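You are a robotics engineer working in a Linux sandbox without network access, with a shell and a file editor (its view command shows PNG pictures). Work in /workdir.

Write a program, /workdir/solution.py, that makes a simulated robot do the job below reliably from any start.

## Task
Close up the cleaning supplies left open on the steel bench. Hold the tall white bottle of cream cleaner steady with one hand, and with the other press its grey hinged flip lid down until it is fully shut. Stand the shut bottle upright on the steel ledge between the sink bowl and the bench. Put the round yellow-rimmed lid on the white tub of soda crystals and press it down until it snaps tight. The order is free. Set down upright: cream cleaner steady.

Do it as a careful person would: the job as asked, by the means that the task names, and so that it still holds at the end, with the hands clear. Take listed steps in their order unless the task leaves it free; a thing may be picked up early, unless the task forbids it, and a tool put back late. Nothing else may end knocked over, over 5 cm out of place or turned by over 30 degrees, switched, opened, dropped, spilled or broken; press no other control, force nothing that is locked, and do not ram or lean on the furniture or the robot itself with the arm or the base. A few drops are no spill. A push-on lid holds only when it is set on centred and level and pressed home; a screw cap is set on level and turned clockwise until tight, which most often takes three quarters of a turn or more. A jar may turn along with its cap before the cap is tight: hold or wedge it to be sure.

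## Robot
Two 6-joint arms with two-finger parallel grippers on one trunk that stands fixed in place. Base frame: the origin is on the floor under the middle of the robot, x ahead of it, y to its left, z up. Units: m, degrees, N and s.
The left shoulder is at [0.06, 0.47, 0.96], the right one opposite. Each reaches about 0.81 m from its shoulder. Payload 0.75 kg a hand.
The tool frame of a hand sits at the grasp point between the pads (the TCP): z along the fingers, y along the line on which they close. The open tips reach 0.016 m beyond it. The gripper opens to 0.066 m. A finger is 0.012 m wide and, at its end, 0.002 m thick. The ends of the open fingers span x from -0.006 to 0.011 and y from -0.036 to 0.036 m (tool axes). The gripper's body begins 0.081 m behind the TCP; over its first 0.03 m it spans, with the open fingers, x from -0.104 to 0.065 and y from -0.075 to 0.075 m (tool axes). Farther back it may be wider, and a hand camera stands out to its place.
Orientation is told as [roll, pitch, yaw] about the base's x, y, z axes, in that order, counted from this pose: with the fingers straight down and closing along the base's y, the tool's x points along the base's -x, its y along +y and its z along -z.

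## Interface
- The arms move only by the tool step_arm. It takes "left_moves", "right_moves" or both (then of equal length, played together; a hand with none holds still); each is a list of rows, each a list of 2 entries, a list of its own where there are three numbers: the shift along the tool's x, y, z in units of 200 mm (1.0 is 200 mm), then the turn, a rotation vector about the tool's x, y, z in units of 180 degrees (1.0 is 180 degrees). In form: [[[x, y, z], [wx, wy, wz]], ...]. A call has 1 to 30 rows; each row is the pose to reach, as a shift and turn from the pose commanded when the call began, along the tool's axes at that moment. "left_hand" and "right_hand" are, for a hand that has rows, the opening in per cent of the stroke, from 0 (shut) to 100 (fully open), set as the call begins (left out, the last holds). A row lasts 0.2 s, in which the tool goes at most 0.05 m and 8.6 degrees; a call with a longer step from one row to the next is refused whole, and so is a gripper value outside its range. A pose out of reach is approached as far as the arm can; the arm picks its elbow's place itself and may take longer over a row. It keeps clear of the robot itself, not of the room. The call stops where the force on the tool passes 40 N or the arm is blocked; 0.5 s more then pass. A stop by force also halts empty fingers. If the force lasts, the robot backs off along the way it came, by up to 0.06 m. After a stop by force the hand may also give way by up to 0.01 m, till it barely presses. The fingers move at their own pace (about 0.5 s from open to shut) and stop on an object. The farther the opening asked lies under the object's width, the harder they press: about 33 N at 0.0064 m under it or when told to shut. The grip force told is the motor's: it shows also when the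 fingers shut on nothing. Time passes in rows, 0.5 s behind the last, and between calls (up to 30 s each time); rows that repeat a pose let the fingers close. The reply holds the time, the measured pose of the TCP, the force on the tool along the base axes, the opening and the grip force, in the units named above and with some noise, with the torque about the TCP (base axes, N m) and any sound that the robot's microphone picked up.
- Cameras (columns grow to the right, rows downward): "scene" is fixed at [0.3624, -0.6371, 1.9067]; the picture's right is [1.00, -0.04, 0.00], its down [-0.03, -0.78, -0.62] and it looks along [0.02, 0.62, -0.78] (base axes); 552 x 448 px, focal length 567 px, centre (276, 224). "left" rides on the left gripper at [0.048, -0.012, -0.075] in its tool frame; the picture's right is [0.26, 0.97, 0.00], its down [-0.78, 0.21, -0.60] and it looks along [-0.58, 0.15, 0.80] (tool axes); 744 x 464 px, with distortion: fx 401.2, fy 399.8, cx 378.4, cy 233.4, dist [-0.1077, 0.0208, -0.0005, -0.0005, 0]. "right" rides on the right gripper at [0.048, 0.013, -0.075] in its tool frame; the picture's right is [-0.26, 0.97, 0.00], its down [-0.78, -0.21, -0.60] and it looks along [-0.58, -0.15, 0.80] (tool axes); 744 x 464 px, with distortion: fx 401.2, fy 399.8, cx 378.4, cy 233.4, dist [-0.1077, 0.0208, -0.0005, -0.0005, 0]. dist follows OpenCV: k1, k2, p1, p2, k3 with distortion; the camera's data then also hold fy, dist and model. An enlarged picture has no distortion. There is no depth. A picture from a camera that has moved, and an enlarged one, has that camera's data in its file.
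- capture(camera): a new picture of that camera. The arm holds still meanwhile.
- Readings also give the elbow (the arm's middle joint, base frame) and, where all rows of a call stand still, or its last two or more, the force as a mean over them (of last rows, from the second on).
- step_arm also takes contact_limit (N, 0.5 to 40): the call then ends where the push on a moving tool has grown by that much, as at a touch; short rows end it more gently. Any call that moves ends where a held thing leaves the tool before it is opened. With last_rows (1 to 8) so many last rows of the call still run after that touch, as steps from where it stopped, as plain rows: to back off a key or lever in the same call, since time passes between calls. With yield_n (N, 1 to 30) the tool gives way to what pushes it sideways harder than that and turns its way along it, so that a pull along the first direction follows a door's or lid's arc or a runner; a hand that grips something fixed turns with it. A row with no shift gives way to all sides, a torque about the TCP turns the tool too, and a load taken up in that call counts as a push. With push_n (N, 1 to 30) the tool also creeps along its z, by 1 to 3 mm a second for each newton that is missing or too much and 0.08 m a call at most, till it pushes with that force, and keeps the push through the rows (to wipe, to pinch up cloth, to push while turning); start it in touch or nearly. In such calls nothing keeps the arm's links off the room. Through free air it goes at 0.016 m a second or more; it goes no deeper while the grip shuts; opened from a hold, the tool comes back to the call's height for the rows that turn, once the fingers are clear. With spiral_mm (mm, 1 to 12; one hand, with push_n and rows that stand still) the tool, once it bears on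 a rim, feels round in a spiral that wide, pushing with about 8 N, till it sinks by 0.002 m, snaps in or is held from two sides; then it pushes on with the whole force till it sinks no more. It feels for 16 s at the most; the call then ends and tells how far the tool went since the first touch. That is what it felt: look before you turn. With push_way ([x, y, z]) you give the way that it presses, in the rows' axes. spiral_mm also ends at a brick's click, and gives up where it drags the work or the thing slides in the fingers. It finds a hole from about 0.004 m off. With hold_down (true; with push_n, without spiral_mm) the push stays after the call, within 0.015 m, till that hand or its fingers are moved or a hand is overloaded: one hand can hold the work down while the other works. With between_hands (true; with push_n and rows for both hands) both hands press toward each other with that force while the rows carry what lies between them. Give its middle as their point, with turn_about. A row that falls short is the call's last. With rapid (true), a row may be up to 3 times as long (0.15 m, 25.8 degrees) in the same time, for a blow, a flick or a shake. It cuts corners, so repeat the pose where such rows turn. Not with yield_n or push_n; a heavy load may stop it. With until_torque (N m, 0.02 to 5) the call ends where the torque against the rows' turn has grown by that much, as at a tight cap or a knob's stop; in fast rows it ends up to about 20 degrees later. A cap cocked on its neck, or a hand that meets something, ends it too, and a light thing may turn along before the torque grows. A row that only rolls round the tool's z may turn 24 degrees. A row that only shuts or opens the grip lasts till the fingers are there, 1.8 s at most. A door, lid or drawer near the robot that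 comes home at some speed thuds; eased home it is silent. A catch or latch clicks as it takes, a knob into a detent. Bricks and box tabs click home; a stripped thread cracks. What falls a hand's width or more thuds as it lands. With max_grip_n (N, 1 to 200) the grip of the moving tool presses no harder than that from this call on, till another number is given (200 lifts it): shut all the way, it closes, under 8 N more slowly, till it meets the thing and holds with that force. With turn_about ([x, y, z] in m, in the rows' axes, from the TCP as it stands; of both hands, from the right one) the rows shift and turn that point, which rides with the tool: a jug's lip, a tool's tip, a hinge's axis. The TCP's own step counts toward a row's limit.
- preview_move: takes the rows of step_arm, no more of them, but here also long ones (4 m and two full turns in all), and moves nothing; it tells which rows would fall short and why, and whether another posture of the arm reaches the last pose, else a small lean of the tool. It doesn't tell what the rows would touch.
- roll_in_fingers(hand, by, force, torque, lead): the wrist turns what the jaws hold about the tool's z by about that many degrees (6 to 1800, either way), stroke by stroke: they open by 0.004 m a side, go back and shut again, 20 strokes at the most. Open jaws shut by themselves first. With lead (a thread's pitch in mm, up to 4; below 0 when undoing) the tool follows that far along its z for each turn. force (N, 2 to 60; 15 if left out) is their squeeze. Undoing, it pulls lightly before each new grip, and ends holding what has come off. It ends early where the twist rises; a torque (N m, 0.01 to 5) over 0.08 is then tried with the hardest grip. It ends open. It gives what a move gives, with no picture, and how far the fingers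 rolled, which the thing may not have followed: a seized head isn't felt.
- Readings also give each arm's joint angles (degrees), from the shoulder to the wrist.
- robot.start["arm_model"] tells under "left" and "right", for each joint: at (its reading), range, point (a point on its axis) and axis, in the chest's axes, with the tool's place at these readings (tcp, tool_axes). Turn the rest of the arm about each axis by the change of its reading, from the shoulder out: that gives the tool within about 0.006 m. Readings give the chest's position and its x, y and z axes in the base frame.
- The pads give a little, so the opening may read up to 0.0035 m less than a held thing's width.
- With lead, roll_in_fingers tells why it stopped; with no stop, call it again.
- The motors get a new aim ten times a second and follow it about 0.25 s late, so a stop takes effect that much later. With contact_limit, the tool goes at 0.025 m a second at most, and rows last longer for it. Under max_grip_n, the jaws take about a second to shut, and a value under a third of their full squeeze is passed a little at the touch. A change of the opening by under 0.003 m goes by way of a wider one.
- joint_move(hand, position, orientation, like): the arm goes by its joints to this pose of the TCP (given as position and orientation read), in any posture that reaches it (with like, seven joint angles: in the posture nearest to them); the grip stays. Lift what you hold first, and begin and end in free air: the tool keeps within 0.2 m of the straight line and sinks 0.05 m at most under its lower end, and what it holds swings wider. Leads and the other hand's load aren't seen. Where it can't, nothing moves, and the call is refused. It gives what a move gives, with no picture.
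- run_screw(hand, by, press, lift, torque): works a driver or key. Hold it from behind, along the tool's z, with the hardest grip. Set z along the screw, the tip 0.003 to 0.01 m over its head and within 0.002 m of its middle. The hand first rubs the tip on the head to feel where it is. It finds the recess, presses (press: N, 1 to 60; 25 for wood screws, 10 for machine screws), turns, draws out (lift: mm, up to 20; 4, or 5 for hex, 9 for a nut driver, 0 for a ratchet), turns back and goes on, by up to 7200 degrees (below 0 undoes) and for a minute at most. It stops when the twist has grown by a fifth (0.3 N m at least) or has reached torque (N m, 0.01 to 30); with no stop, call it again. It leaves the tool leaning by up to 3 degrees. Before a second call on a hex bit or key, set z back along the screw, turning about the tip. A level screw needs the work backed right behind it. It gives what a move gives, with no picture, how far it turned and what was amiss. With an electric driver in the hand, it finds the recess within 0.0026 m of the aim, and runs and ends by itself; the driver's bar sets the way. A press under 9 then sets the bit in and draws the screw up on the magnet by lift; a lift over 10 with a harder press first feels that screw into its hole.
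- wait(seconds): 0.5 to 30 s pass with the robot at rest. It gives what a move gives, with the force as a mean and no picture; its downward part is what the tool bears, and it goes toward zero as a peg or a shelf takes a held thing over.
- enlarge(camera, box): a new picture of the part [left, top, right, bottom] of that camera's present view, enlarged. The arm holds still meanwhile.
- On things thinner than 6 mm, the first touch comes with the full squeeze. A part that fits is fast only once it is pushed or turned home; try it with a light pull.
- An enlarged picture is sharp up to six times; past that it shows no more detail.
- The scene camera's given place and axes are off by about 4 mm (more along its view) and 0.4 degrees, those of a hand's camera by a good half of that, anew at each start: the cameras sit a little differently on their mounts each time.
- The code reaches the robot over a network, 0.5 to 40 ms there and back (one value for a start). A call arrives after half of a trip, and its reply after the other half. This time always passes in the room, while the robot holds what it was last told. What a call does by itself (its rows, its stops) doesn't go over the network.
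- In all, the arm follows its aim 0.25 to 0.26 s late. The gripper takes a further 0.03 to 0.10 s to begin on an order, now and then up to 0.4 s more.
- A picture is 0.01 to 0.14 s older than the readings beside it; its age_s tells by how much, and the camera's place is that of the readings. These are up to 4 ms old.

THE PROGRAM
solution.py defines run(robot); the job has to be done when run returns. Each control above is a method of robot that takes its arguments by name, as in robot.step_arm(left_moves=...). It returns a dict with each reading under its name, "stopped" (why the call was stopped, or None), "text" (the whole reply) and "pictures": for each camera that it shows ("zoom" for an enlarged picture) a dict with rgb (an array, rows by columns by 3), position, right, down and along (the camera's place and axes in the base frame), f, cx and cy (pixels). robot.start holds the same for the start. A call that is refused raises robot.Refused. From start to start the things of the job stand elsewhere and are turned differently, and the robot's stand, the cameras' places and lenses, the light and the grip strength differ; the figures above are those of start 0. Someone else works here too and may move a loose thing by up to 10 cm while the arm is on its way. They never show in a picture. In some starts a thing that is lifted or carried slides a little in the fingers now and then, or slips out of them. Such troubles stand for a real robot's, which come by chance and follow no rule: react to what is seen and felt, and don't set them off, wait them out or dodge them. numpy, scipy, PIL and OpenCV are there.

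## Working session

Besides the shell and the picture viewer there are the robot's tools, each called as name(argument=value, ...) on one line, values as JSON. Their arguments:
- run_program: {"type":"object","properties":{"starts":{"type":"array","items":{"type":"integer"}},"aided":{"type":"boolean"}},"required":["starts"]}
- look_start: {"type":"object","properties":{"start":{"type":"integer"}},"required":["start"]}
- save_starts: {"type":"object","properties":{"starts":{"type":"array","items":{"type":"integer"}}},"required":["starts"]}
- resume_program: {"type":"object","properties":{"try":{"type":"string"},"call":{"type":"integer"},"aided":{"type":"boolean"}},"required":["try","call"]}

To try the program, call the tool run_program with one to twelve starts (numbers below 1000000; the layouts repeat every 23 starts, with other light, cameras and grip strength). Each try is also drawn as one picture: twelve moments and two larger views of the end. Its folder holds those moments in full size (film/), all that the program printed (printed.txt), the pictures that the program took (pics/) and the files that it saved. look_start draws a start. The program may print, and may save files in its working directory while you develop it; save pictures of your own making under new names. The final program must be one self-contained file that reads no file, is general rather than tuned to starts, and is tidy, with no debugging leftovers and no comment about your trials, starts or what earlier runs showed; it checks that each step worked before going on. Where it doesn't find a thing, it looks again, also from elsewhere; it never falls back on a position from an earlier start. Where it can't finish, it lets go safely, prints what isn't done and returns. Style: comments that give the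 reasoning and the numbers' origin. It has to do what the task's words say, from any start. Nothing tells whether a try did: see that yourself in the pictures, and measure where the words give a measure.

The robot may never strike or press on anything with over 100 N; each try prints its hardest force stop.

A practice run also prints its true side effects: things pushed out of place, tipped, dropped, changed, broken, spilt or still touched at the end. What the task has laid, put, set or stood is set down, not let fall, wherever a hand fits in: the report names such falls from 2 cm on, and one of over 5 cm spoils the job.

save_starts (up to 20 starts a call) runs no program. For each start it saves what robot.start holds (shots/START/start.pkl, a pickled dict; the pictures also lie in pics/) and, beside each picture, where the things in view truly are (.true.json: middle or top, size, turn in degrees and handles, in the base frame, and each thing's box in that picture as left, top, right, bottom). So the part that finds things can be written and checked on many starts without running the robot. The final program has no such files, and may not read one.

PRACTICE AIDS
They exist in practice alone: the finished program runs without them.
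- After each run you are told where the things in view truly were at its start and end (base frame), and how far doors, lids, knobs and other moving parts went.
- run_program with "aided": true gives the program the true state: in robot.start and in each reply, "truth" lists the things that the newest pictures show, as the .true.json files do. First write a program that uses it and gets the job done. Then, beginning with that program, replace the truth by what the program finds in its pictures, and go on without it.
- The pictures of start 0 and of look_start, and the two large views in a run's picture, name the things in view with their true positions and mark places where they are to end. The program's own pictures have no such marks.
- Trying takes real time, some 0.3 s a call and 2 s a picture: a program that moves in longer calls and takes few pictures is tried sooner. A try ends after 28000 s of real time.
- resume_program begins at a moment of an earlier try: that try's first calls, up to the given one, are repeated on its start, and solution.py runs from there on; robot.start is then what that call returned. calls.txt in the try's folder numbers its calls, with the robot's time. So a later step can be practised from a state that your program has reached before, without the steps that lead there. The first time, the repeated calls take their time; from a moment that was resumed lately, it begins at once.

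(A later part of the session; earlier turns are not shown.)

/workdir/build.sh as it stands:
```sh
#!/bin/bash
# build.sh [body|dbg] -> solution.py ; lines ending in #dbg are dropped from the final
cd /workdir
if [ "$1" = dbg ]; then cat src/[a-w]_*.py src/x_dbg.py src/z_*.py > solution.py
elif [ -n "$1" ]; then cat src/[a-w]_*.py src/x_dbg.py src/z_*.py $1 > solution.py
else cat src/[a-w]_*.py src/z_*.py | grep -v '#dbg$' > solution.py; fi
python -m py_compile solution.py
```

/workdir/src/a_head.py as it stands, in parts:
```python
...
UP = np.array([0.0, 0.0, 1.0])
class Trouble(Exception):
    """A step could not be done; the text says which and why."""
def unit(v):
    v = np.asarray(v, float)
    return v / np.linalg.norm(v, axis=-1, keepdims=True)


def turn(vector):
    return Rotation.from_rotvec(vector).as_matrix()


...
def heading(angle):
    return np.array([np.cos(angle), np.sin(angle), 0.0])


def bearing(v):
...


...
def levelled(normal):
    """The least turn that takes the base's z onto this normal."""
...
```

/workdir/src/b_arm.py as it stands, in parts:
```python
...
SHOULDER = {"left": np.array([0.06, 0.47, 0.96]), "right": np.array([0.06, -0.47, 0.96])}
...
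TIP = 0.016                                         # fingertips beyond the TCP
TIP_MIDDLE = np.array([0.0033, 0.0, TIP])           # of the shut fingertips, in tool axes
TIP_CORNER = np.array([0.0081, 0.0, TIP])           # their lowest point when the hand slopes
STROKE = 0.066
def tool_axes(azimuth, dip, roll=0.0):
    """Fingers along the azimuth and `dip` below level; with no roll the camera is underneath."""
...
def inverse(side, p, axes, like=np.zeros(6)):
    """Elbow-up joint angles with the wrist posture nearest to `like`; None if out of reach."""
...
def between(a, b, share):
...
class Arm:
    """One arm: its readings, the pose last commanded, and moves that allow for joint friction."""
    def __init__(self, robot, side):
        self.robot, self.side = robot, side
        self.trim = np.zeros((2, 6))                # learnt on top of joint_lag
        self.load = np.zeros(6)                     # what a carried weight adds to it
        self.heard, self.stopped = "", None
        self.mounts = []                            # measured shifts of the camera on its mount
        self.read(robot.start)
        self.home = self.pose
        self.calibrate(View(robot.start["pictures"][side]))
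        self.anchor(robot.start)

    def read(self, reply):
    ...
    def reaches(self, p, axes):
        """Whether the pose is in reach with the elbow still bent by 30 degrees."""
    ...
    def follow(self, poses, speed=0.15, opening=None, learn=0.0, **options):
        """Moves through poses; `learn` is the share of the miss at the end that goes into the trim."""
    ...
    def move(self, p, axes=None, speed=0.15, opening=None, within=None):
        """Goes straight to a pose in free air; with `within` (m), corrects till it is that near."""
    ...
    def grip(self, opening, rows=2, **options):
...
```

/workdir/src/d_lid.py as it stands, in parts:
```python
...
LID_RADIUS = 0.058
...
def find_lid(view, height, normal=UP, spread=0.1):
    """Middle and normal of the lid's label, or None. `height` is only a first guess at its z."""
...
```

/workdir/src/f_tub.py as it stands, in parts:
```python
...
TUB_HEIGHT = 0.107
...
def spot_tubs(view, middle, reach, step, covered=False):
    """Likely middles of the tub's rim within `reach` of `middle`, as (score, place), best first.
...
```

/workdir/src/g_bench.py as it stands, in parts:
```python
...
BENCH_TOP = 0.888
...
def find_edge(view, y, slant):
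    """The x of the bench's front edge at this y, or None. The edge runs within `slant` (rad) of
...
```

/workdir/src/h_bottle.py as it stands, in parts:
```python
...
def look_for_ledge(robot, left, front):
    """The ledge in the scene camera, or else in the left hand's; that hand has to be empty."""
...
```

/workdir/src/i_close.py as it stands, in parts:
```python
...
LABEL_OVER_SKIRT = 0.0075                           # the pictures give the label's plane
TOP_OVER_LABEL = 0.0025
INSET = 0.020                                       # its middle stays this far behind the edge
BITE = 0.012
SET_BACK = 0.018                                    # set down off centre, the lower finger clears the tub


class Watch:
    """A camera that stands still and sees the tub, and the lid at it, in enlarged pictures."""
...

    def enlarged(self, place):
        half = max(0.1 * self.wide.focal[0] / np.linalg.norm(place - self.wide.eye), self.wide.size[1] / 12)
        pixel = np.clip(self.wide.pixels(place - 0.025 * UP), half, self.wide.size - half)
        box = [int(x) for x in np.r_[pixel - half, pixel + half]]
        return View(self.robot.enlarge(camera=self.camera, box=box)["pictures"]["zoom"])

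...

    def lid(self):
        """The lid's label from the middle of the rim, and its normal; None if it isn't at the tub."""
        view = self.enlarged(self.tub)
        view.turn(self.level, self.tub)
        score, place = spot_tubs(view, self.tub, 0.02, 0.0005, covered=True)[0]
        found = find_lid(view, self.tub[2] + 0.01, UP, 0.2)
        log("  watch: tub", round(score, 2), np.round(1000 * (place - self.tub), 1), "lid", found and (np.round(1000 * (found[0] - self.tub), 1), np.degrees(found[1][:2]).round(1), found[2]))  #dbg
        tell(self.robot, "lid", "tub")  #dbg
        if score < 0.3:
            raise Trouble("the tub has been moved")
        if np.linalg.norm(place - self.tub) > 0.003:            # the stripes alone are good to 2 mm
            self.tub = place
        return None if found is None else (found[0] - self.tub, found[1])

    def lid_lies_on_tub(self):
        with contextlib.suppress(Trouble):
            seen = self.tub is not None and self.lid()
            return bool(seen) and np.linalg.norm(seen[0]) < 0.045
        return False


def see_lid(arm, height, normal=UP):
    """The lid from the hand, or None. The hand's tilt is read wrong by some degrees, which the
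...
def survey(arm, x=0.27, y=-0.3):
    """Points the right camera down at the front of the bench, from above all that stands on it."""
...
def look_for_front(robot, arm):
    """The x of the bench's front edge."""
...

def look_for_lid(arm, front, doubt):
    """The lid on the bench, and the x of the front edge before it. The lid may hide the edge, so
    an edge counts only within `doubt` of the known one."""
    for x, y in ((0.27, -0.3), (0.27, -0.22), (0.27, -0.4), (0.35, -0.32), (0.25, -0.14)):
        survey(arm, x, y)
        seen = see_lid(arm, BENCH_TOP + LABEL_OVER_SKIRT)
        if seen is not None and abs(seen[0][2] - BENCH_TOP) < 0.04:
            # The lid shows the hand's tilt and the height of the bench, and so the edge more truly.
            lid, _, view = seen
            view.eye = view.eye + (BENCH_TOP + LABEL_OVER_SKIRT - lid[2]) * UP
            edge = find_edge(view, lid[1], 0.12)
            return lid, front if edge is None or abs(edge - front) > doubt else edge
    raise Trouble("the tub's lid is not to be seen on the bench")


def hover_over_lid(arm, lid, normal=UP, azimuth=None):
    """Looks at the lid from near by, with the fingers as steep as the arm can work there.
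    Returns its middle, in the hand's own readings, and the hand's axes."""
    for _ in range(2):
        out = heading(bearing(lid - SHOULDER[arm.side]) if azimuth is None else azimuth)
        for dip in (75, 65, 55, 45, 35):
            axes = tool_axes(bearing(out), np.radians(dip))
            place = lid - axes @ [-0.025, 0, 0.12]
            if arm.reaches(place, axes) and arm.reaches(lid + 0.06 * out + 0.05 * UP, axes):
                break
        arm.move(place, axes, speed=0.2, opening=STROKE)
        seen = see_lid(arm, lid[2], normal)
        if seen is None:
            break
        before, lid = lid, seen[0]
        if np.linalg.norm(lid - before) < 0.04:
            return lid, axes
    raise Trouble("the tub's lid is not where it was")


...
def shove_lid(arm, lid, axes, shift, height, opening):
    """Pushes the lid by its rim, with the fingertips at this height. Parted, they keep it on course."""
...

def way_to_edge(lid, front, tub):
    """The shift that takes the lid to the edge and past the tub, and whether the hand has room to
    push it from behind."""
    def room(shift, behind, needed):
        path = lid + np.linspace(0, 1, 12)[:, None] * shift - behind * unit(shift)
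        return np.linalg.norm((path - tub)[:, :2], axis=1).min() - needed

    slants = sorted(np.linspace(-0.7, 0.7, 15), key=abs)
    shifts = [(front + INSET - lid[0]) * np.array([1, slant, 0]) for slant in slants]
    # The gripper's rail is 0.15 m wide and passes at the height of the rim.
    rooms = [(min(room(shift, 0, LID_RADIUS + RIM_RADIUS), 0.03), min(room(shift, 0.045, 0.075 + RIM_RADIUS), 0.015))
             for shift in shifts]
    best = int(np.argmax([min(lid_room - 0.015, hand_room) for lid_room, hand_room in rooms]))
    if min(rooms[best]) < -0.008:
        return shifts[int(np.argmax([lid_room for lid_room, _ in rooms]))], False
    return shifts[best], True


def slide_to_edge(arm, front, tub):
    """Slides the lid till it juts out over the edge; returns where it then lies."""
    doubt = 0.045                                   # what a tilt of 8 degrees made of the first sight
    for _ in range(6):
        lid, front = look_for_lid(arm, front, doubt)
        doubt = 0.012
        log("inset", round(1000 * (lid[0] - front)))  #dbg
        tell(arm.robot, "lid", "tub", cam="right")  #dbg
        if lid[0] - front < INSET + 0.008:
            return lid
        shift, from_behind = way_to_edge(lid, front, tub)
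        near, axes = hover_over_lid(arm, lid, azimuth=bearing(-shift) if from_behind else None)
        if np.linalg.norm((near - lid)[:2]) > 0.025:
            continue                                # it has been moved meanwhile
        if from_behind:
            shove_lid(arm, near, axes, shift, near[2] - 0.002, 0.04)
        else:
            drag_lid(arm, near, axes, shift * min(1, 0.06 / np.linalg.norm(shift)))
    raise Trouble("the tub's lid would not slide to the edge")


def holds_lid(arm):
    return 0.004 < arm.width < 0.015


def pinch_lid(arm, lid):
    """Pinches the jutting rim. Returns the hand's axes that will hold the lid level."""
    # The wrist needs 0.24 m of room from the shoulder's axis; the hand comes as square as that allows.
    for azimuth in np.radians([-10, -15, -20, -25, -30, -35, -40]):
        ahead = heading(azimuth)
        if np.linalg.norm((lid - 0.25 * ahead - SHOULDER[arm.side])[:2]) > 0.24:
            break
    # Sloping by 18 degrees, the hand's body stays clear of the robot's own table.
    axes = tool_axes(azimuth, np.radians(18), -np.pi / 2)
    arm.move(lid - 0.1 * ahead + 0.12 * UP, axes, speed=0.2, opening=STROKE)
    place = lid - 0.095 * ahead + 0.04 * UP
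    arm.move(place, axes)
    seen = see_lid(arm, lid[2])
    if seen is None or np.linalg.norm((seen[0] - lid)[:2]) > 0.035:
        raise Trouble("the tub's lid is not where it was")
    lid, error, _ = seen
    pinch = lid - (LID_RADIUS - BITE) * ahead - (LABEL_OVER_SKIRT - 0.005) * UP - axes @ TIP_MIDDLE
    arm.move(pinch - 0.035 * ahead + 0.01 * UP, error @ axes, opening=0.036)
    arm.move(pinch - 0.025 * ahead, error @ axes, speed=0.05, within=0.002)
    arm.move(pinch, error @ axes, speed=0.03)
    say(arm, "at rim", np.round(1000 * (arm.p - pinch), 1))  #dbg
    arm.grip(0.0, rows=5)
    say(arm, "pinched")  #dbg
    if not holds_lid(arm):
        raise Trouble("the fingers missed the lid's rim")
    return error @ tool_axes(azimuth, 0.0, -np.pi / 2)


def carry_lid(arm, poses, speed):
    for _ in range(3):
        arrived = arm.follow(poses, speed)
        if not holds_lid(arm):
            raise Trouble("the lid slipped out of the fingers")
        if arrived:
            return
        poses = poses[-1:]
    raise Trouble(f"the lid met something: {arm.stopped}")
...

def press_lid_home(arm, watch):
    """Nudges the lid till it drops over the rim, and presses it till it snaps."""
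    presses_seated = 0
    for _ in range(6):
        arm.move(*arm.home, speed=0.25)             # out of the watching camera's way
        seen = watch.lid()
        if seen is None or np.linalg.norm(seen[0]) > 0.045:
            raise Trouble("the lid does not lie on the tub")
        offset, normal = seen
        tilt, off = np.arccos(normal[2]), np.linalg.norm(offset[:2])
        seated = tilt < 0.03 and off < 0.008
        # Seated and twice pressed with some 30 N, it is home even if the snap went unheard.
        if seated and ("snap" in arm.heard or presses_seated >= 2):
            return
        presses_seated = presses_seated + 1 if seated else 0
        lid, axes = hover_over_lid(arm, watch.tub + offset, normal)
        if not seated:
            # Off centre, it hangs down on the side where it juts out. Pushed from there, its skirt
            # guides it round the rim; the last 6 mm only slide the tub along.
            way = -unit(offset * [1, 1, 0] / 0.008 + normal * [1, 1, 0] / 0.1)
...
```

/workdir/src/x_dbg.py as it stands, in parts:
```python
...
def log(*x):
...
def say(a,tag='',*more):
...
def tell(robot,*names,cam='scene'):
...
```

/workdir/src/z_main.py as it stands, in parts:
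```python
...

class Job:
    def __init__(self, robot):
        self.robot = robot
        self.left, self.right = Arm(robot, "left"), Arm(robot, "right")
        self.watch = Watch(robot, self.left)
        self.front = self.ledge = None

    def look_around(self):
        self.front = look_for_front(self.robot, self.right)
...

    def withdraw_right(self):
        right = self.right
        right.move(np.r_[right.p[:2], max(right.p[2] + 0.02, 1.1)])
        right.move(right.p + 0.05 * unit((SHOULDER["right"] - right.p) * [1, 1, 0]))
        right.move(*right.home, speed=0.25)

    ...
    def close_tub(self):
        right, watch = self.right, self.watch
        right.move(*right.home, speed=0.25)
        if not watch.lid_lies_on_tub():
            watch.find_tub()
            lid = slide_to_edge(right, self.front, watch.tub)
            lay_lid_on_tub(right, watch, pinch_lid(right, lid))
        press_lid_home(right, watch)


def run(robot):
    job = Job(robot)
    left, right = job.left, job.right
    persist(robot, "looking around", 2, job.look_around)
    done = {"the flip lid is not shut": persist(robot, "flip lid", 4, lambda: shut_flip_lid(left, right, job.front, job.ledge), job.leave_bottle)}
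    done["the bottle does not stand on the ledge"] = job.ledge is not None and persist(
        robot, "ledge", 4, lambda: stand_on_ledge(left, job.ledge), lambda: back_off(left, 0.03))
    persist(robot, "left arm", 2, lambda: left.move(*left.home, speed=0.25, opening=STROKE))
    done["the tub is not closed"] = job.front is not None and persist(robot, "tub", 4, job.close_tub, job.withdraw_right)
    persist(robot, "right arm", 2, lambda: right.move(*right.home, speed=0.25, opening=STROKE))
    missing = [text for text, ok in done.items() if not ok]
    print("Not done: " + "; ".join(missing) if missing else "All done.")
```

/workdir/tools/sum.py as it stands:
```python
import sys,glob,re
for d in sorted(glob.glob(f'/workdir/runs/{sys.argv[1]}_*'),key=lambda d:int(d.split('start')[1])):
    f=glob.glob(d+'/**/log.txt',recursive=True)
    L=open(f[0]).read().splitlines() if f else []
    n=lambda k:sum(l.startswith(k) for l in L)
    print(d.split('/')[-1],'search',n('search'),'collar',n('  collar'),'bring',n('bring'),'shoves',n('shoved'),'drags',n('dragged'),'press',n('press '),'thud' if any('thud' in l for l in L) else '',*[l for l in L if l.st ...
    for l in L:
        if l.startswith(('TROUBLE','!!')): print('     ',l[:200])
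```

```bash
cd /workdir && python - <<'EOF'
import re
def sub(f,a,b,n=1):
    s=open(f).read(); assert s.count(a)>=1,(f,a); open(f,'w').write(s.replace(a,b) if n==0 else s.replace(a,b,n))
f='src/b_arm.py'
sub(f,'''        self.home = self.pose
''','''        # Its starting pose, swung outward: there it hides nothing on the bench from the scene camera.
        outward = np.radians(40 if side == "left" else -40)
        self.home = (SHOULDER[side] + 0.24 * heading(outward) + 0.2 * UP, tool_axes(outward, np.pi / 2))
''')
f='src/i_close.py'
sub(f,'''INSET = 0.020                                       # its middle stays this far behind the edge
BITE = 0.012
SET_BACK = 0.018                                    # set down off centre, the lower finger clears the tub
''','''INSET = 0.018                                       # its middle stays this far behind the edge
BITE = 0.021                                        # this deep, its skirt hooks behind the lower pad
SET_BACK = BITE + 0.006                             # laid this far off centre, the finger clears the tub
''')
sub(f,'''    def enlarged(self, place):
        half = max(0.1 * self.wide.focal[0]''','''    def enlarged(self, place, reach=0.1):
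        half = max(reach * self.wide.focal[0]''')
s=open(f).read()
a=s.index('    def lid(self):'); b=s.index('    def lid_lies_on_tub')
s=s[:a]+'''    def follow(self):
        """A picture of the tub. Its two stripes show whether it has been moved, covered or not."""
        for reach in (0.02, 0.13, 0.02):
            view = self.enlarged(self.tub, reach + 0.08)
            view.turn(self.level, self.tub)
            score, place = spot_tubs(view, self.tub, reach, 0.0003 + reach / 100, covered=True)[0]
            log("  follow", reach, round(score, 2), np.round(1000 * (place - self.tub), 1))  #dbg
            if score > 0.3 and np.linalg.norm(place - self.tub) > 0.003:        # they are good to 2 mm
                self.tub = place
            if score > 0.3 and reach < 0.1:
                return view
        raise Trouble("the tub is no longer to be seen")

    def lid(self):
        """The lid's label from the middle of the rim, and its normal; None if it isn't at the tub."""
        found = find_lid(self.follow(), self.tub[2] + 0.01, UP, 0.2)
        log("  watch: lid", found and (np.round(1000 * (found[0] - self.tub), 1), np.degrees(found[1][:2]).round(1), found[2]))  #dbg
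        tell(self.robot, "lid", "tub")  #dbg
        return None if found is None else (found[0] - self.tub, found[1])

'''+s[b:]
a=s.index('def look_for_lid('); b=s.index('def hover_over_lid')
s=s[:a]+'''def look_for_lid(arm, bench):
    """The lid on the bench. It shows the hand's tilt and the height of the bench, and with those
    the front edge is seen more truly."""
    for x, y in ((0.27, -0.3), (0.27, -0.22), (0.27, -0.4), (0.35, -0.32), (0.25, -0.14)):
        survey(arm, x, y)
        seen = see_lid(arm, BENCH_TOP + LABEL_OVER_SKIRT)
        if seen is not None and abs(seen[0][2] - BENCH_TOP) < 0.04:
            lid, _, view = seen
            view.eye = view.eye + (BENCH_TOP + LABEL_OVER_SKIRT - lid[2]) * UP
            bench.correct_front(find_edge(view, lid[1], 0.12))
            return lid
    raise Trouble("the tub's lid is not to be seen on the bench")


'''+s[b:]
sub_old=s[s.index('def slide_to_edge'):s.index('        shift, from_behind = way_to_edge')]
s=s.replace(sub_old,'''def slide_to_edge(arm, bench, tub):
    """Slides the lid till it juts out over the edge; returns where it then lies."""
    for _ in range(6):
        lid = look_for_lid(arm, bench)
        log("inset", round(1000 * (lid[0] - bench.front)))  #dbg
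        tell(arm.robot, "lid", "tub", cam="right")  #dbg
        if lid[0] - bench.front < INSET + 0.008:
            return lid
''').replace('way_to_edge(lid, front, tub)\n        near','way_to_edge(lid, bench.front, tub)\n        near')
a=s.index('def holds_lid'); b=s.index('def press_lid_home')
s=s[:a]+'''def holds_lid(arm):
    return 0.002 < arm.width < 0.015


def pinch_lid(arm, lid):
    """Pinches the jutting rim. Returns the hand's axes that will hold the lid level."""
    # The wrist needs 0.24 m of room from the shoulder's axis; the hand comes as square as that allows.
    for azimuth in np.radians([-10, -15, -20, -25, -30, -35, -40]):
        ahead = heading(azimuth)
        if np.linalg.norm((lid - 0.25 * ahead - SHOULDER[arm.side])[:2]) > 0.24:
            break
    # Sloping by 18 degrees, the hand's body stays clear of the robot's own table.
    axes = tool_axes(azimuth, np.radians(18), -np.pi / 2)
    arm.move(lid - 0.1 * ahead + 0.12 * UP, axes, speed=0.2, opening=STROKE)
    # In this posture the readings are off in another way, by up to 35 mm, and the camera looks to
    # the left of the fingers: so the first look is taken with the hand swung to the right.
    for aside, swing, doubt in ((0.045, -0.17, 0.06), (0.012, 0.0, 0.015)):
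        arm.move(lid - 0.095 * ahead + aside * np.cross(ahead, UP) + 0.04 * UP, turn(swing * UP) @ axes)
        seen = see_lid(arm, lid[2])
        if seen is None or np.linalg.norm((seen[0] - lid)[:2]) > doubt:
            raise Trouble("the tub's lid is not where it was")
        lid, error, _ = seen
    pinch = lid - (LID_RADIUS - BITE) * ahead - (LABEL_OVER_SKIRT - 0.005) * UP - axes @ TIP_MIDDLE
    arm.move(pinch - (BITE + 0.023) * ahead + 0.01 * UP, error @ axes, opening=0.036)
    arm.move(pinch - (BITE + 0.013) * ahead, error @ axes, speed=0.05, within=0.002)
    # Fingers that stop short have met the bench: the lid doesn't jut out as far as it seemed.
    if arm.follow([(pinch, error @ axes)], speed=0.03) and (pinch - arm.p) @ ahead < 0.007:
        say(arm, "at rim", np.round(1000 * (arm.p - pinch), 1))  #dbg
        arm.grip(0.0, rows=5)
        say(arm, "pinched")  #dbg
    if not holds_lid(arm):
        arm.grip(0.036, rows=4)
        arm.move(pinch - 0.05 * ahead, speed=0.04)
        raise Trouble("the fingers missed the lid's rim")
    return error @ tool_axes(azimuth, 0.0, -np.pi / 2)


def carry_lid(arm, poses, speed):
    for _ in range(3):
        arrived = arm.follow(poses, speed)
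        if not holds_lid(arm):
            raise Trouble("the lid slipped out of the fingers")
        if arrived:
            return
        poses = poses[-1:]
    raise Trouble(f"the lid met something: {arm.stopped}")


def bring_lid_over_tub(arm, watch, high):
    """Carries the lid at this height till it is over the tub, wherever that now stands."""
    level = arm.axes
    for _ in range(3):
        tub = watch.tub
        # Turned to the left, the hand reaches farther.
        for swing in np.radians(np.arange(0, 90, 10)):
            axes = turn(swing * UP) @ level
            over = np.r_[(tub - (SET_BACK + LID_RADIUS - BITE + TIP) * axes[:, 2])[:2], high]
            if bearing(axes[:, 2]) > -0.2 and arm.reaches(over + [0.04, 0.04, 0], axes):
                break
        carry_lid(arm, [(over, axes)], 0.12)
        watch.follow()
        if np.linalg.norm(watch.tub - tub) < 0.015:
            return
    raise Trouble("the tub does not stay in one place")


def lower_lid(arm, watch):
    """Steers the pinched lid down onto the rim by what the watching camera sees."""
    level = arm.axes
    ahead = unit(level[:, 2] * [1, 1, 0])
    for clearance in (0.028, 0.016, 0.016, 0.016, None):
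        seen = watch.lid()
        if seen is None:
            raise Trouble("the held lid is not to be seen over the tub")
        offset, normal = seen
        # It droops by some 10 degrees, and comes to rest where its skirt crosses the rim.
        height = (offset + SET_BACK / 2 * levelled(normal) @ ahead)[2] - LABEL_OVER_SKIRT
        miss = (offset + SET_BACK * ahead) * [1, 1, 0]
        log("  gap", round(1000 * height, 1), "miss", np.round(1000 * miss, 1))  #dbg
        if clearance is None or height < 0.022 and np.linalg.norm(miss) < 0.003:
            break
        if np.linalg.norm(miss) > 0.02:             # too far to the side to sink at the same time
            clearance = max(height, 0.035)
        carry_lid(arm, [(arm.p - miss + (clearance - height) * UP, level)], 0.04)
    if np.linalg.norm(miss) > 0.007:
        raise Trouble("the lid could not be brought over the tub")
    carry_lid(arm, [(arm.p - miss - height * UP, level)], 0.02)
    say(arm, "laid")  #dbg


def lay_lid_on_tub(arm, watch, level):
    """Lays the pinched lid on the rim, a little short of the middle; failing that, back where it was."""
    ahead = unit(level[:, 2] * [1, 1, 0])
    start, pinched = arm.pose
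    # 50 mm over the rim, its drooping far side still clears it.
    high = start[2] + TUB_HEIGHT + 0.05
    # Inward first, so that it is over the bench and not over its edge.
    way_up = [(start + 0.025 * UP, pinched), (start + 0.05 * (ahead + UP), pinched),
              (np.r_[(start + 0.075 * ahead)[:2], high], level)]
    try:
        carry_lid(arm, way_up, 0.1)
        say(arm, "lifted")  #dbg
        bring_lid_over_tub(arm, watch, high)
        lower_lid(arm, watch)
    except Trouble:
        if holds_lid(arm):
            arm.follow([(np.r_[arm.p[:2], high], arm.axes), *way_up[::-1], (start + 0.006 * ahead, pinched)], 0.08)
        raise
    finally:
        # The lid's near side sinks with the lower finger, which then has to pass under its skirt.
        for opening in (0.02, 0.035, 0.05, STROKE):
            arm.grip(opening, rows=1)
        back = -0.05 * unit(arm.axes[:, 2] * [1, 1, 0])
        arm.move(arm.p + back - 0.005 * UP, speed=0.05)
        arm.move(np.r_[arm.p[:2], high + 0.04])


'''+s[b:]
s=s.replace('''        seated = tilt < 0.03 and off < 0.008
''','''        # Off centre, its skirt stands on the rim and tilts it by 4 degrees or more.
        seated = tilt < 0.03 and off < 0.012
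''')
open(f,'w').write(s)

f='src/z_main.py'
s=open(f).read()
a=s.index('class Job'); b=s.index('    def withdraw_right')
s=s[:a]+'''class Bench:
    """The x of the bench's front edge and the middle of the ledge, once they have been seen."""

    def __init__(self):
        self.front = self.ledge = None
        self.corrected = False

    def correct_front(self, edge):
        # A hand tilted by 8 degrees sees the edge 45 mm off. Later sightings have the lid in the
        # way; they count only where they keep it farther from falling off.
        if edge is not None and not self.corrected and abs(edge - self.front) < 0.045:
            self.front, self.corrected = edge, True
        elif edge is not None and 0 < edge - self.front < 0.012:
            self.front = edge


class Job:
    def __init__(self, robot):
        self.robot = robot
        self.left, self.right = Arm(robot, "left"), Arm(robot, "right")
        self.watch = Watch(robot, self.left)
        self.bench = Bench()

    def look_around(self):
        self.bench.front = look_for_front(self.robot, self.right)
        self.bench.ledge = look_for_ledge(self.robot, self.left, self.bench.front)

'''+s[b:]
s=s.replace('slide_to_edge(right, self.front, watch.tub)','slide_to_edge(right, self.bench, watch.tub)').replace('job.front','job.bench.front').replace('job.ledge','job.bench.ledge')
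open(f,'w').write(s)
EOF
./build.sh dbg; cat > /tmp/t.py <<'EOF'
exec(open('/workdir/tools/lib.py').read())
D=np.radians
def path(side,a,b,q):
    q=inverse(side,*a,D(q)); qs=[q]
    for s in np.linspace(0,1,41)[1:]:
        q=inverse(side,*between(a,b,s),q)
        if q is None: return 'unreach',s
        qs.append(q)
    qs=np.degrees(qs)
    return qs[-1].round(),'step',np.abs(np.diff(qs,axis=0)).max(0).round(),'min',qs.min(0).round(),'max',qs.max(0).round()
home=(SHOULDER['right']+.24*heading(D(-40))+.2*UP,tool_axes(D(-40),np.pi/2))
for p,az in(([.22,-.06,1.09],-10),([.39,-.15,1.09],-10),([.25,-.2,1.09],-10),([.19,-.3,1.1],-30),([.3,-.1,1.09],30)):
    print(*path('right',(np.array(p),tool_axes(D(az),0,-np.pi/2)),home,[80,0,130,-85,95,45]))
sv=(np.array([.27,-.3,1.13]),tool_axes(D(15),D(107)))
print(*path('right',home,sv,[-40,-19,90,0,109,0]))
lh=(SHOULDER['left']+.24*heading(D(40))+.2*UP,tool_axes(D(40),np.pi/2))
for az,r in((-52,.28),):
    print(*path('left',lh,(SHOULDER['left']+r*heading(D(az))+.27*UP,tool_axes(D(az),D(32))),[40,-19,90,0,109,0]))
print(*path('left',(np.array([.57,.28,1.19]),tool_axes(D(-21),D(20))),lh,[-21,-19,90,0,20,0]))
print(*path('left',(np.array([.3,.15,1.19]),tool_axes(D(-52),D(20))),lh,[-52,-19,90,0,20,0]))
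print(*path('left',lh,(np.array([0.28, 0.14, 1.25]), tool_axes(np.radians(-57), np.radians(55))),[40,-19,90,0,109,0]))
print(*path('right',(np.array([.3,-.15,1.21]),tool_axes(D(52),D(24))),home,[52,-19,90,0,20,0]))
print(*path('right',home,(np.array([.3,-.15,1.21]),tool_axes(D(52),D(24))),[-40,-19,90,0,109,0]))
print(*path('right',home,(np.array([.33,-.08,1.11]),tool_axes(D(55),D(75))),[-40,-19,90,0,109,0]))
EOF
python /tmp/t.py
```

```text
[-40. -19.  91.   0. 109.  -0.] step [8. 3. 3. 3. 2. 5.] min [-40. -39.  91. -84. 101.  -0.] max [ 95.  23. 114.   0. 113.  58.]
[-40. -19.  91.   0. 109.  -0.] step [6. 2. 2. 3. 2. 3.] min [-40. -33.  91. -95.  81.  -0.] max [ 69.  12. 114.   0. 109.  43.]
[-40. -19.  91.   0. 109.  -0.] step [7. 3. 3. 3. 2. 4.] min [-40. -40.  91. -84.  97.  -0.] max [ 91.  -0. 125.   0. 109.  50.]
[-40. -19.  91.   0. 109.  -0.] step [6. 2. 2. 3. 2. 3.] min [-40. -42.  91. -66.  99.  -0.] max [ 99.  -7. 130.   0. 123.  51.]
[-40. -19.  91.   0. 109.  -0.] step [8. 3. 3. 4. 3. 4.] min [ -40.  -44.   91. -119.   56.   -0.] max [ 82.  -5. 133.   0. 109.  49.]
[ 35.  -6.  85.   6. 117.  22.] step [2. 1. 1. 0. 0. 1.] min [-40. -24.  85.  -1. 109.  -0.] max [ 35.  -6.  97.   6. 117.  22.]
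[-52. -44. 111.  -0.  55.   0.] step [4. 2. 1. 2. 2. 2.] min [-52. -49.  91. -18.  55.  -6.] max [ 40. -19. 111.   0. 109.   9.]
[ 40. -19.  91.   0. 109.   0.] step [2. 2. 1. 2. 3. 3.] min [-20. -25.  91.  -5.  20. -15.] max [ 40.  -1.  98.   3. 109.   3.]
[ 40. -19.  91.  -0. 109.   0.] step [4. 2. 1. 2. 3. 4.] min [-54. -45.  91. -13.  21. -23.] max [ 40. -19. 118.  10. 109.   1.]
[-56.  -7.  68.  -1.  85.   1.] step [4. 2. 2. 1. 1. 2.] min [-56. -33.  68.  -6.  85. -16.] max [ 40.  -7.  95.   1. 109.   1.]
[-40. -19.  91.  -0. 109.  -0.] step [4. 2. 1. 1. 3. 3.] min [-40. -43.  91.  -8.  31.  -0.] max [ 54. -19. 112.  12. 109.  21.]
[ 54. -26. 110.  -4.  31.   4.] step [4. 2. 1. 1. 3. 3.] min [-40. -43.  91.  -8.  31.  -0.] max [ 54. -19. 112.  12. 109.  21.]
[55. 14. 63. -0. 88.  0.] step [4. 3. 3. 0. 1. 2.] min [-40. -29.  63.  -1.  87.  -0.] max [ 55.  14. 101.   2. 109.  20.]
```

run_program(starts=[9,22,8,7,4,10], aided=true)

```text
start 9: the program ran to its end; ended at 189 s after 135 calls; force stops 0; side effects: none; picture: runs/038_start9/film.png
truly, at the start (base frame, m): cream cleaner bottle middle [0.401, 0.096, 1.036], turned 52.0 degrees; cream cleaner flip lid middle [0.389, 0.096, 1.193], turned to 50.0 degrees (shut 0.0, open 165.0); sink ledge top [0.64, 0.245, 0.88], turned -90.0 degrees; soda crystals tub middle [0.411, -0.128, 0.942], turned 105.0 degrees; lid middle [0.42, -0.28, 0.893], turned -90.0 degrees; teaspoon middle [0.58, -0.585, 0.895], turned -88.0 degrees; dish brush middle [0.628, -0.48, 0.908], turned 86.0 degrees
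truly, at the end (base frame, m): cream cleaner bottle middle [0.65, 0.259, 1.028], turned 92.0 degrees; cream cleaner flip lid middle [0.651, 0.259, 1.177], turned to -0.0 degrees (shut 0.0, open 165.0); sink ledge top [0.64, 0.245, 0.88], turned -90.0 degrees; soda crystals tub middle [0.423, -0.124, 0.942], turned 104.0 degrees; teaspoon middle [0.58, -0.585, 0.895], turned -88.0 degrees
truly, parts that move: cream cleaner flip lid turns from 0 (shut) to 165 (open) degrees: 50 at the start, -0 to 50 on the way, -0 at the end; dish soap dispenser push pad slides from 0 (shut) to 12 (open) mm: -0 at the start, -0 to -0 on the way, -0 at the end; spray trigger turns from 0 (shut) to 20 (open) degrees: -0 at the start, -0 to -0 on the way, -0 at the end; tap lever turns from 0 (shut) to 38 (open) degrees: 0 at the start, 0 to 0 on the way, 0 at the end; tap spout turns from -55 (shut) to 55 (open) degrees: 0 at the start, 0 to 0 on the way, 0 at the end; glasswasher program dial turns from 0 (shut) to 240 (open) degrees: 0 at the start, 0 to 0 on the way, 0 at the end; top drawer slides from 0 (shut) to 420 (open) mm: 0 at the start, 0 to 0 on the way, 0 at the end; glasswasher start button slides from 0 (shut) to 2 (open) mm: -0 at the start, -0 to -0 on the way, -0 at the end
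All done.

start 22: the program ran to its end; ended at 192 s after 134 calls; force stops 0; side effects: none; picture: runs/038_start22/film.png
truly, at the start (base frame, m): cream cleaner bottle middle [0.533, 0.014, 1.036], turned -171.0 degrees; cream cleaner flip lid middle [0.542, 0.006, 1.193], turned to 50.0 degrees (shut 0.0, open 165.0); soda crystals tub middle [0.393, -0.126, 0.942], turned 25.0 degrees; lid middle [0.42, -0.33, 0.893], turned -90.0 degrees; dish brush middle [0.628, -0.53, 0.908], turned 86.0 degrees; teaspoon middle [0.58, -0.635, 0.895], turned -88.0 degrees
truly, at the end (base frame, m): cream cleaner bottle middle [0.63, 0.204, 1.028], turned -142.0 degrees; cream cleaner flip lid middle [0.63, 0.204, 1.177], turned to -0.0 degrees (shut 0.0, open 165.0); soda crystals tub middle [0.4, -0.128, 0.942], turned 25.0 degrees; folding stool middle [0.049, 0.612, 0.518], turned -90.0 degrees
truly, parts that move: cream cleaner flip lid turns from 0 (shut) to 165 (open) degrees: 50 at the start, -0 to 50 on the way, -0 at the end; dish soap dispenser push pad slides from 0 (shut) to 12 (open) mm: -0 at the start, -0 to -0 on the way, -0 at the end; spray trigger turns from 0 (shut) to 20 (open) degrees: -0 at the start, -0 to -0 on the way, -0 at the end; tap lever turns from 0 (shut) to 38 (open) degrees: 0 at the start, 0 to 0 on the way, 0 at the end; tap spout turns from -55 (shut) to 55 (open) degrees: 0 at the start, 0 to 0 on the way, 0 at the end
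All done.

start 8: the program ran to its end; ended at 203 s after 141 calls; force stops 0; side effects: none; picture: runs/038_start8/film.png
truly, at the start (base frame, m): cream cleaner bottle middle [0.526, 0.044, 1.036], turned -58.0 degrees; cream cleaner flip lid middle [0.53, 0.056, 1.193], turned to 50.0 degrees (shut 0.0, open 165.0); sink ledge top [0.69, 0.245, 0.88], turned -90.0 degrees; soda crystals tub middle [0.464, -0.12, 0.942], turned 132.0 degrees; lid middle [0.47, -0.28, 0.893], turned -90.0 degrees; teaspoon middle [0.63, -0.585, 0.895], turned -88.0 degrees
truly, at the end (base frame, m): cream cleaner bottle middle [0.678, 0.239, 1.028], turned -34.0 degrees; cream cleaner flip lid middle [0.678, 0.238, 1.177], turned to -0.0 degrees (shut 0.0, open 165.0); soda crystals tub middle [0.475, -0.125, 0.942], turned 132.0 degrees
truly, parts that move: cream cleaner flip lid turns from 0 (shut) to 165 (open) degrees: 50 at the start, -0 to 50 on the way, -0 at the end; dish soap dispenser push pad slides from 0 (shut) to 12 (open) mm: -0 at the start, -0 to -0 on the way, -0 at the end; spray trigger turns from 0 (shut) to 20 (open) degrees: -0 at the start, -0 to -0 on the way, -0 at the end; tap spout turns from -55 (shut) to 55 (open) degrees: 0 at the start, 0 to 0 on the way, 0 at the end; glasswasher start button slides from 0 (shut) to 2 (open) mm: -0 at the start, -0 to -0 on the way, -0 at the end; top drawer slides from 0 (shut) to 420 (open) mm: 0 at the start, 0 to 0 on the way, 0 at the end; glasswasher program dial turns from 0 (shut) to 240 (open) degrees: 0 at the start, 0 to 0 on the way, 0 at the end
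All done.

start 7: the program ran to its end; ended at 160 s after 120 calls; force stops 0; side effects: none; picture: runs/038_start7/film.png
truly, at the start (base frame, m): cream cleaner bottle middle [0.485, 0.039, 1.036], turned 76.0 degrees; cream cleaner flip lid middle [0.474, 0.034, 1.193], turned to 50.0 degrees (shut 0.0, open 165.0); sink ledge top [0.69, 0.195, 0.88], turned -90.0 degrees; soda crystals tub middle [0.512, -0.161, 0.942], turned -109.0 degrees; lid middle [0.47, -0.33, 0.893], turned -90.0 degrees
truly, at the end (base frame, m): cream cleaner bottle middle [0.681, 0.202, 1.028], turned 95.0 degrees; cream cleaner flip lid middle [0.682, 0.202, 1.177], turned to -0.0 degrees (shut 0.0, open 165.0); soda crystals tub middle [0.519, -0.159, 0.942], turned -110.0 degrees; folding stool middle [0.099, 0.612, 0.518], turned -90.0 degrees
truly, parts that move: cream cleaner flip lid turns from 0 (shut) to 165 (open) degrees: 50 at the start, -0 to 50 on the way, -0 at the end; dish soap dispenser push pad slides from 0 (shut) to 12 (open) mm: -0 at the start, -0 to -0 on the way, -0 at the end; spray trigger turns from 0 (shut) to 20 (open) degrees: -0 at the start, -0 to -0 on the way, -0 at the end; tap lever turns from 0 (shut) to 38 (open) degrees: 0 at the start, 0 to 0 on the way, 0 at the end; tap spout turns from -55 (shut) to 55 (open) degrees: 0 at the start, 0 to 0 on the way, 0 at the end; glasswasher start button slides from 0 (shut) to 2 (open) mm: -0 at the start, -0 to -0 on the way, -0 at the end; glasswasher program dial turns from 0 (shut) to 240 (open) degrees: 0 at the start, 0 to 0 on the way, 0 at the end
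All done.

start 4: the program ran to its end; ended at 171 s after 116 calls; force stops 0; side effects: none; picture: runs/038_start4/film.png
truly, at the start (base frame, m): cream cleaner bottle middle [0.4, 0.021, 1.036], turned -22.0 degrees; cream cleaner flip lid middle [0.397, 0.033, 1.193], turned to 50.0 degrees (shut 0.0, open 165.0); sink ledge top [0.59, 0.245, 0.88], turned -90.0 degrees; soda crystals tub middle [0.359, -0.134, 0.942], turned -109.0 degrees; lid middle [0.37, -0.28, 0.893], turned -90.0 degrees; teaspoon middle [0.53, -0.585, 0.895], turned -88.0 degrees; dish brush middle [0.578, -0.48, 0.908], turned 86.0 degrees
truly, at the end (base frame, m): cream cleaner bottle middle [0.583, 0.225, 1.028], turned -1.0 degrees; cream cleaner flip lid middle [0.583, 0.224, 1.177], turned to -0.0 degrees (shut 0.0, open 165.0); sink ledge top [0.59, 0.245, 0.88], turned -90.0 degrees; soda crystals tub middle [0.367, -0.132, 0.942], turned -110.0 degrees; teaspoon middle [0.53, -0.585, 0.895], turned -88.0 degrees; cereal bowl middle [0.585, -0.73, 0.922], turned -90.0 degrees
truly, parts that move: cream cleaner flip lid turns from 0 (shut) to 165 (open) degrees: 50 at the start, -0 to 50 on the way, -0 at the end; dish soap dispenser push pad slides from 0 (shut) to 12 (open) mm: -0 at the start, -0 to -0 on the way, -0 at the end; tap spout turns from -55 (shut) to 55 (open) degrees: 0 at the start, 0 to 0 on the way, 0 at the end; spray trigger turns from 0 (shut) to 20 (open) degrees: -0 at the start, -0 to -0 on the way, -0 at the end
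All done.

start 10: the program ran to its end; ended at 194 s after 139 calls; force stops 0; side effects: none; picture: runs/038_start10/film.png
truly, at the start (base frame, m): cream cleaner bottle middle [0.488, 0.036, 1.036], turned -82.0 degrees; cream cleaner flip lid middle [0.497, 0.045, 1.193], turned to 50.0 degrees (shut 0.0, open 165.0); sink ledge top [0.64, 0.245, 0.88], turned -90.0 degrees; soda crystals tub middle [0.444, -0.114, 0.942], turned -66.0 degrees; lid middle [0.42, -0.28, 0.893], turned -90.0 degrees; teaspoon middle [0.58, -0.585, 0.895], turned -88.0 degrees; dish brush middle [0.628, -0.48, 0.908], turned 86.0 degrees
truly, at the end (base frame, m): cream cleaner bottle middle [0.661, 0.262, 1.028], turned -43.0 degrees; cream cleaner flip lid middle [0.661, 0.261, 1.177], turned to -0.0 degrees (shut 0.0, open 165.0); sink ledge top [0.64, 0.245, 0.88], turned -90.0 degrees; soda crystals tub middle [0.457, -0.109, 0.942], turned -69.0 degrees; folding stool middle [0.049, 0.662, 0.518], turned -90.0 degrees
truly, parts that move: cream cleaner flip lid turns from 0 (shut) to 165 (open) degrees: 50 at the start, -0 to 50 on the way, -0 at the end; dish soap dispenser push pad slides from 0 (shut) to 12 (open) mm: -0 at the start, -0 to -0 on the way, -0 at the end; spray trigger turns from 0 (shut) to 20 (open) degrees: -0 at the start, -0 to -0 on the way, -0 at the end; tap lever turns from 0 (shut) to 38 (open) degrees: 0 at the start, 0 to 0 on the way, 0 at the end; tap spout turns from -55 (shut) to 55 (open) degrees: 0 at the start, 0 to 0 on the way, 0 at the end; glasswasher start button slides from 0 (shut) to 2 (open) mm: -0 at the start, -0 to -0 on the way, -0 at the end; glasswasher program dial turns from 0 (shut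) to 240 (open) degrees: 0 at the start, 0 to 0 on the way, 0 at the end; glasswasher power button slides from 0 (shut) to 2 (open) mm: -0 at the start, -0 to -0 on the way, -0 at the end
All done.
```

```bash
cd /workdir; python tools/sum.py 038; grep -h -E "^(inset|at rim|pinched|lifted|laid|  gap)|watch: lid" runs/038_start9/log.txt runs/038_start22/log.txt | cut -c1-150
```

```text
038_start4 search 1 collar 8 bring 0 shoves 3 drags 0 press 5  hinge 105.0 open 50.0 1.63 dip 28.0
038_start7 search 1 collar 13 bring 1 shoves 2 drags 0 press 2  hinge -165.0 open 50.0 1.62 dip 24.0
038_start8 search 1 collar 14 bring 1 shoves 3 drags 0 press 5  hinge 60.0 open 50.0 1.57 dip 24.0
038_start9 search 1 collar 13 bring 1 shoves 3 drags 0 press 4  hinge -180.0 open 50.0 1.55 dip 24.0
038_start10 search 1 collar 13 bring 1 shoves 3 drags 0 press 6  hinge 45.0 open 50.0 1.49 dip 20.0
038_start22 search 1 collar 13 bring 1 shoves 3 drags 0 press 4  hinge -52.0 open 50.0 1.46 dip 24.0
inset 134
inset 15
at rim right [ 0.2595 -0.2568  0.9065] c-p [1. 1. 7.] F [ -1.  11. -10.] w 0.0358 q [ 87.  16. 140. -74.  81.  70.]  heard: click [-0.2  0.   0.3]
pinched right [ 0.2597 -0.2567  0.909 ] c-p [1. 1. 4.] F [-1.  6. -6.] w 0.0109 q [ 87.  15. 140. -74.  81.  70.]  heard: click
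lifted right [ 0.3322 -0.2766  1.0658] c-p [ 0. -1. 13.] F [ -0.   2. -10.] w 0.0053 q [ 72.  -3. 137. -94.  90.  47.]  heard: click
  watch: lid (array([-31.7,   2.3,  49.5]), array([13., -2.]), 225)
  gap 38.9 miss [-4.8 -0.4  0. ]
  watch: lid (array([-27.3,   2.2,  36.2]), array([13.3, -1.9]), 225)
  gap 25.6 miss [-0.4 -0.6  0. ]
  watch: lid (array([-27.1,   1.4,  24.2]), array([13.3, -1.9]), 225)
  gap 13.5 miss [-0.3 -1.4  0. ]
laid right [ 0.3312 -0.1057  1.0243] c-p [1. 0. 1.] F [ 1. -1.  6.] w 0.0054 q [ 79.  22. 110. -95.  88.  45.]  heard: click
  watch: lid (array([-29.7,   1.1,   2.7]), array([-8.1,  0.7]), 240)
  watch: lid (array([-10.3, -13.3,   3.9]), array([-4.9, -4.7]), 240)
  watch: lid (array([ 1.4, -2.4, -0.3]), array([-0.1,  0. ]), 240)
inset 130
inset 17
at rim right [ 0.2467 -0.3488  0.8868] c-p [1. 1. 3.] F [-1.  9. -8.] w 0.036 q [ 83.  10. 150. -62.  76.  73.]  heard: click [-0.2 -0.1 -0. ]
pinched right [ 0.2473 -0.3487  0.8877] c-p [0. 1. 2.] F [-3.  6.  0.] w 0.0126 q [ 83.  10. 150. -62.  76.  73.]  heard: click
lifted right [ 0.3119 -0.3868  1.0439] c-p [1. 0. 9.] F [ -0.   2. -10.] w 0.0052 q [ 66. -15. 148. -82.  92.  45.]  heard: click
  watch: lid (array([-36.4,  39.3,  60.1]), array([8.5, 1.2]), 227)
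  gap 50.6 miss [-9.8 34.5  0. ]
  watch: lid (array([-25.2,   5.5,  57.3]), array([8.8, 1.1]), 226)
  gap 47.8 miss [1.4 0.7 0. ]
  watch: lid (array([-26.6,   7.6,  22.4]), array([9. , 1.5]), 225)
  gap 12.8 miss [-0.1  2.8  0. ]
laid right [ 0.3162 -0.141   0.994 ] c-p [ 1. -1. -2.] F [-0.  1.  9.] w 0.0053 q [ 81.  20. 115. -86.  87.  47.]  heard: click
  watch: lid (array([-28.4,   5.8,   5.6]), array([-8.1,  1.2]), 240)
  watch: lid (array([-4.3,  4.7,  5.8]), array([-4.4,  1.8]), 240)
  watch: lid (array([3. , 2. , 2.1]), array([0.2, 0.4]), 240)
```

```bash
cd /workdir && python - <<'EOF'
f='src/i_close.py'
s=open(f).read()
a=s.index('def press_lid_home')
s=s[:a]+'''def nudge_lid(arm, place, offset, normal):
    """Off centre, the lid hangs down on the side where it juts out. Pushed from there, its skirt
    guides it round the rim; the last 7 mm only bend the arm or slide the tub along."""
    way, off = -unit(offset * [1, 1, 0] / 0.008 + normal * [1, 1, 0] / 0.1), np.linalg.norm(offset[:2])
    # Parted fingers keep it on course over a long way, but they have to face that way.
    parted = off > 0.015 and way @ unit((place - SHOULDER[arm.side]) * [1, 1, 0]) > 0.1
    lid, axes = hover_over_lid(arm, place, normal, bearing(way) if parted else None)
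    height = lid[2] - LID_RADIUS * np.arccos(normal[2]) - LABEL_OVER_SKIRT + 0.002
    shove_lid(arm, lid, axes, (off + 0.007) * way, height, 0.03 if parted else 0.0)


def press_lid(arm, place, normal):
    """Presses on the lid's middle, harder step by step up to some 35 N, till it snaps."""
    lid, axes = hover_over_lid(arm, place, normal)
    top = lid + TOP_OVER_LABEL * UP - axes @ TIP_CORNER
    arm.move(top + 0.02 * UP, axes, opening=0.0)
    for depth in (0.012, 0.02, 0.028):
        arm.follow([(top - depth * UP, axes)], speed=0.025)
        say(arm, "press")  #dbg
        if "snap" in arm.heard or arm.stopped:
            break
    arm.move(top + 0.06 * UP, axes, speed=0.08)


def seat_and_press_lid(arm, watch):
    """Nudges the laid lid till it drops over the rim, and presses it home."""
    presses = 0
    for _ in range(8):
        arm.move(*arm.home, speed=0.25)             # out of the watching camera's way
        seen = watch.lid()
        if seen is None or np.linalg.norm(seen[0]) > 0.05:
            raise Trouble("the lid does not lie on the tub")
        offset, normal = seen
        tilt, off = np.arccos(normal[2]), np.linalg.norm(offset[:2])
        # Where its skirt stands on the rim, it is tilted by 4 degrees or more.
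        seated = tilt < 0.035 and off < 0.012
        # Seated and twice pressed in full, it is home even if the snap went unheard.
        if seated and ("snap" in arm.heard or presses >= 2):
            return
        if seated or off < 0.003 and not presses:
            press_lid(arm, watch.tub + offset, normal)
            presses += 1
        else:
            nudge_lid(arm, watch.tub + offset, offset, normal)
            presses = 0
    raise Trouble("the lid did not snap onto the tub")


'''
s=s.replace("np.linalg.norm(seen[0]) < 0.045","np.linalg.norm(seen[0]) < 0.05")
open(f,'w').write(s)
f='src/z_main.py'
s=open(f).read().replace('press_lid_home','seat_and_press_lid'); open(f,'w').write(s)
EOF
./build.sh dbg; cat > tools/sum.py <<'EOF'
import sys,glob,re
for d in sorted(glob.glob(f'/workdir/runs/{sys.argv[1]}_*'),key=lambda d:int(d.split('start')[1])):
    f=glob.glob(d+'/**/log.txt',recursive=True)
    L=open(f[0]).read().splitlines() if f else []
    n=lambda k:sum(l.startswith(k) for l in L)
    w=[re.search(r' w (\S+)',l)[1] for l in L if l.startswith(('lifted','laid'))]
    print(d.split('/')[-1],'search',n('search'),'collar',n('  collar'),'bring',n('bring'),'shoves',n('shoved'),'drags',n('dragged'),'press',n('press '),'inset',*[l[6:] for l in L if l.startswith('inset')],'w',*w,*[k for k in('thud','click','snap') if any(k in l for l in L)])
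    for l in L:
        if l.startswith(('TROUBLE','!!')): print('     ',l[:200])
EOF
```

```text
(no output)
```

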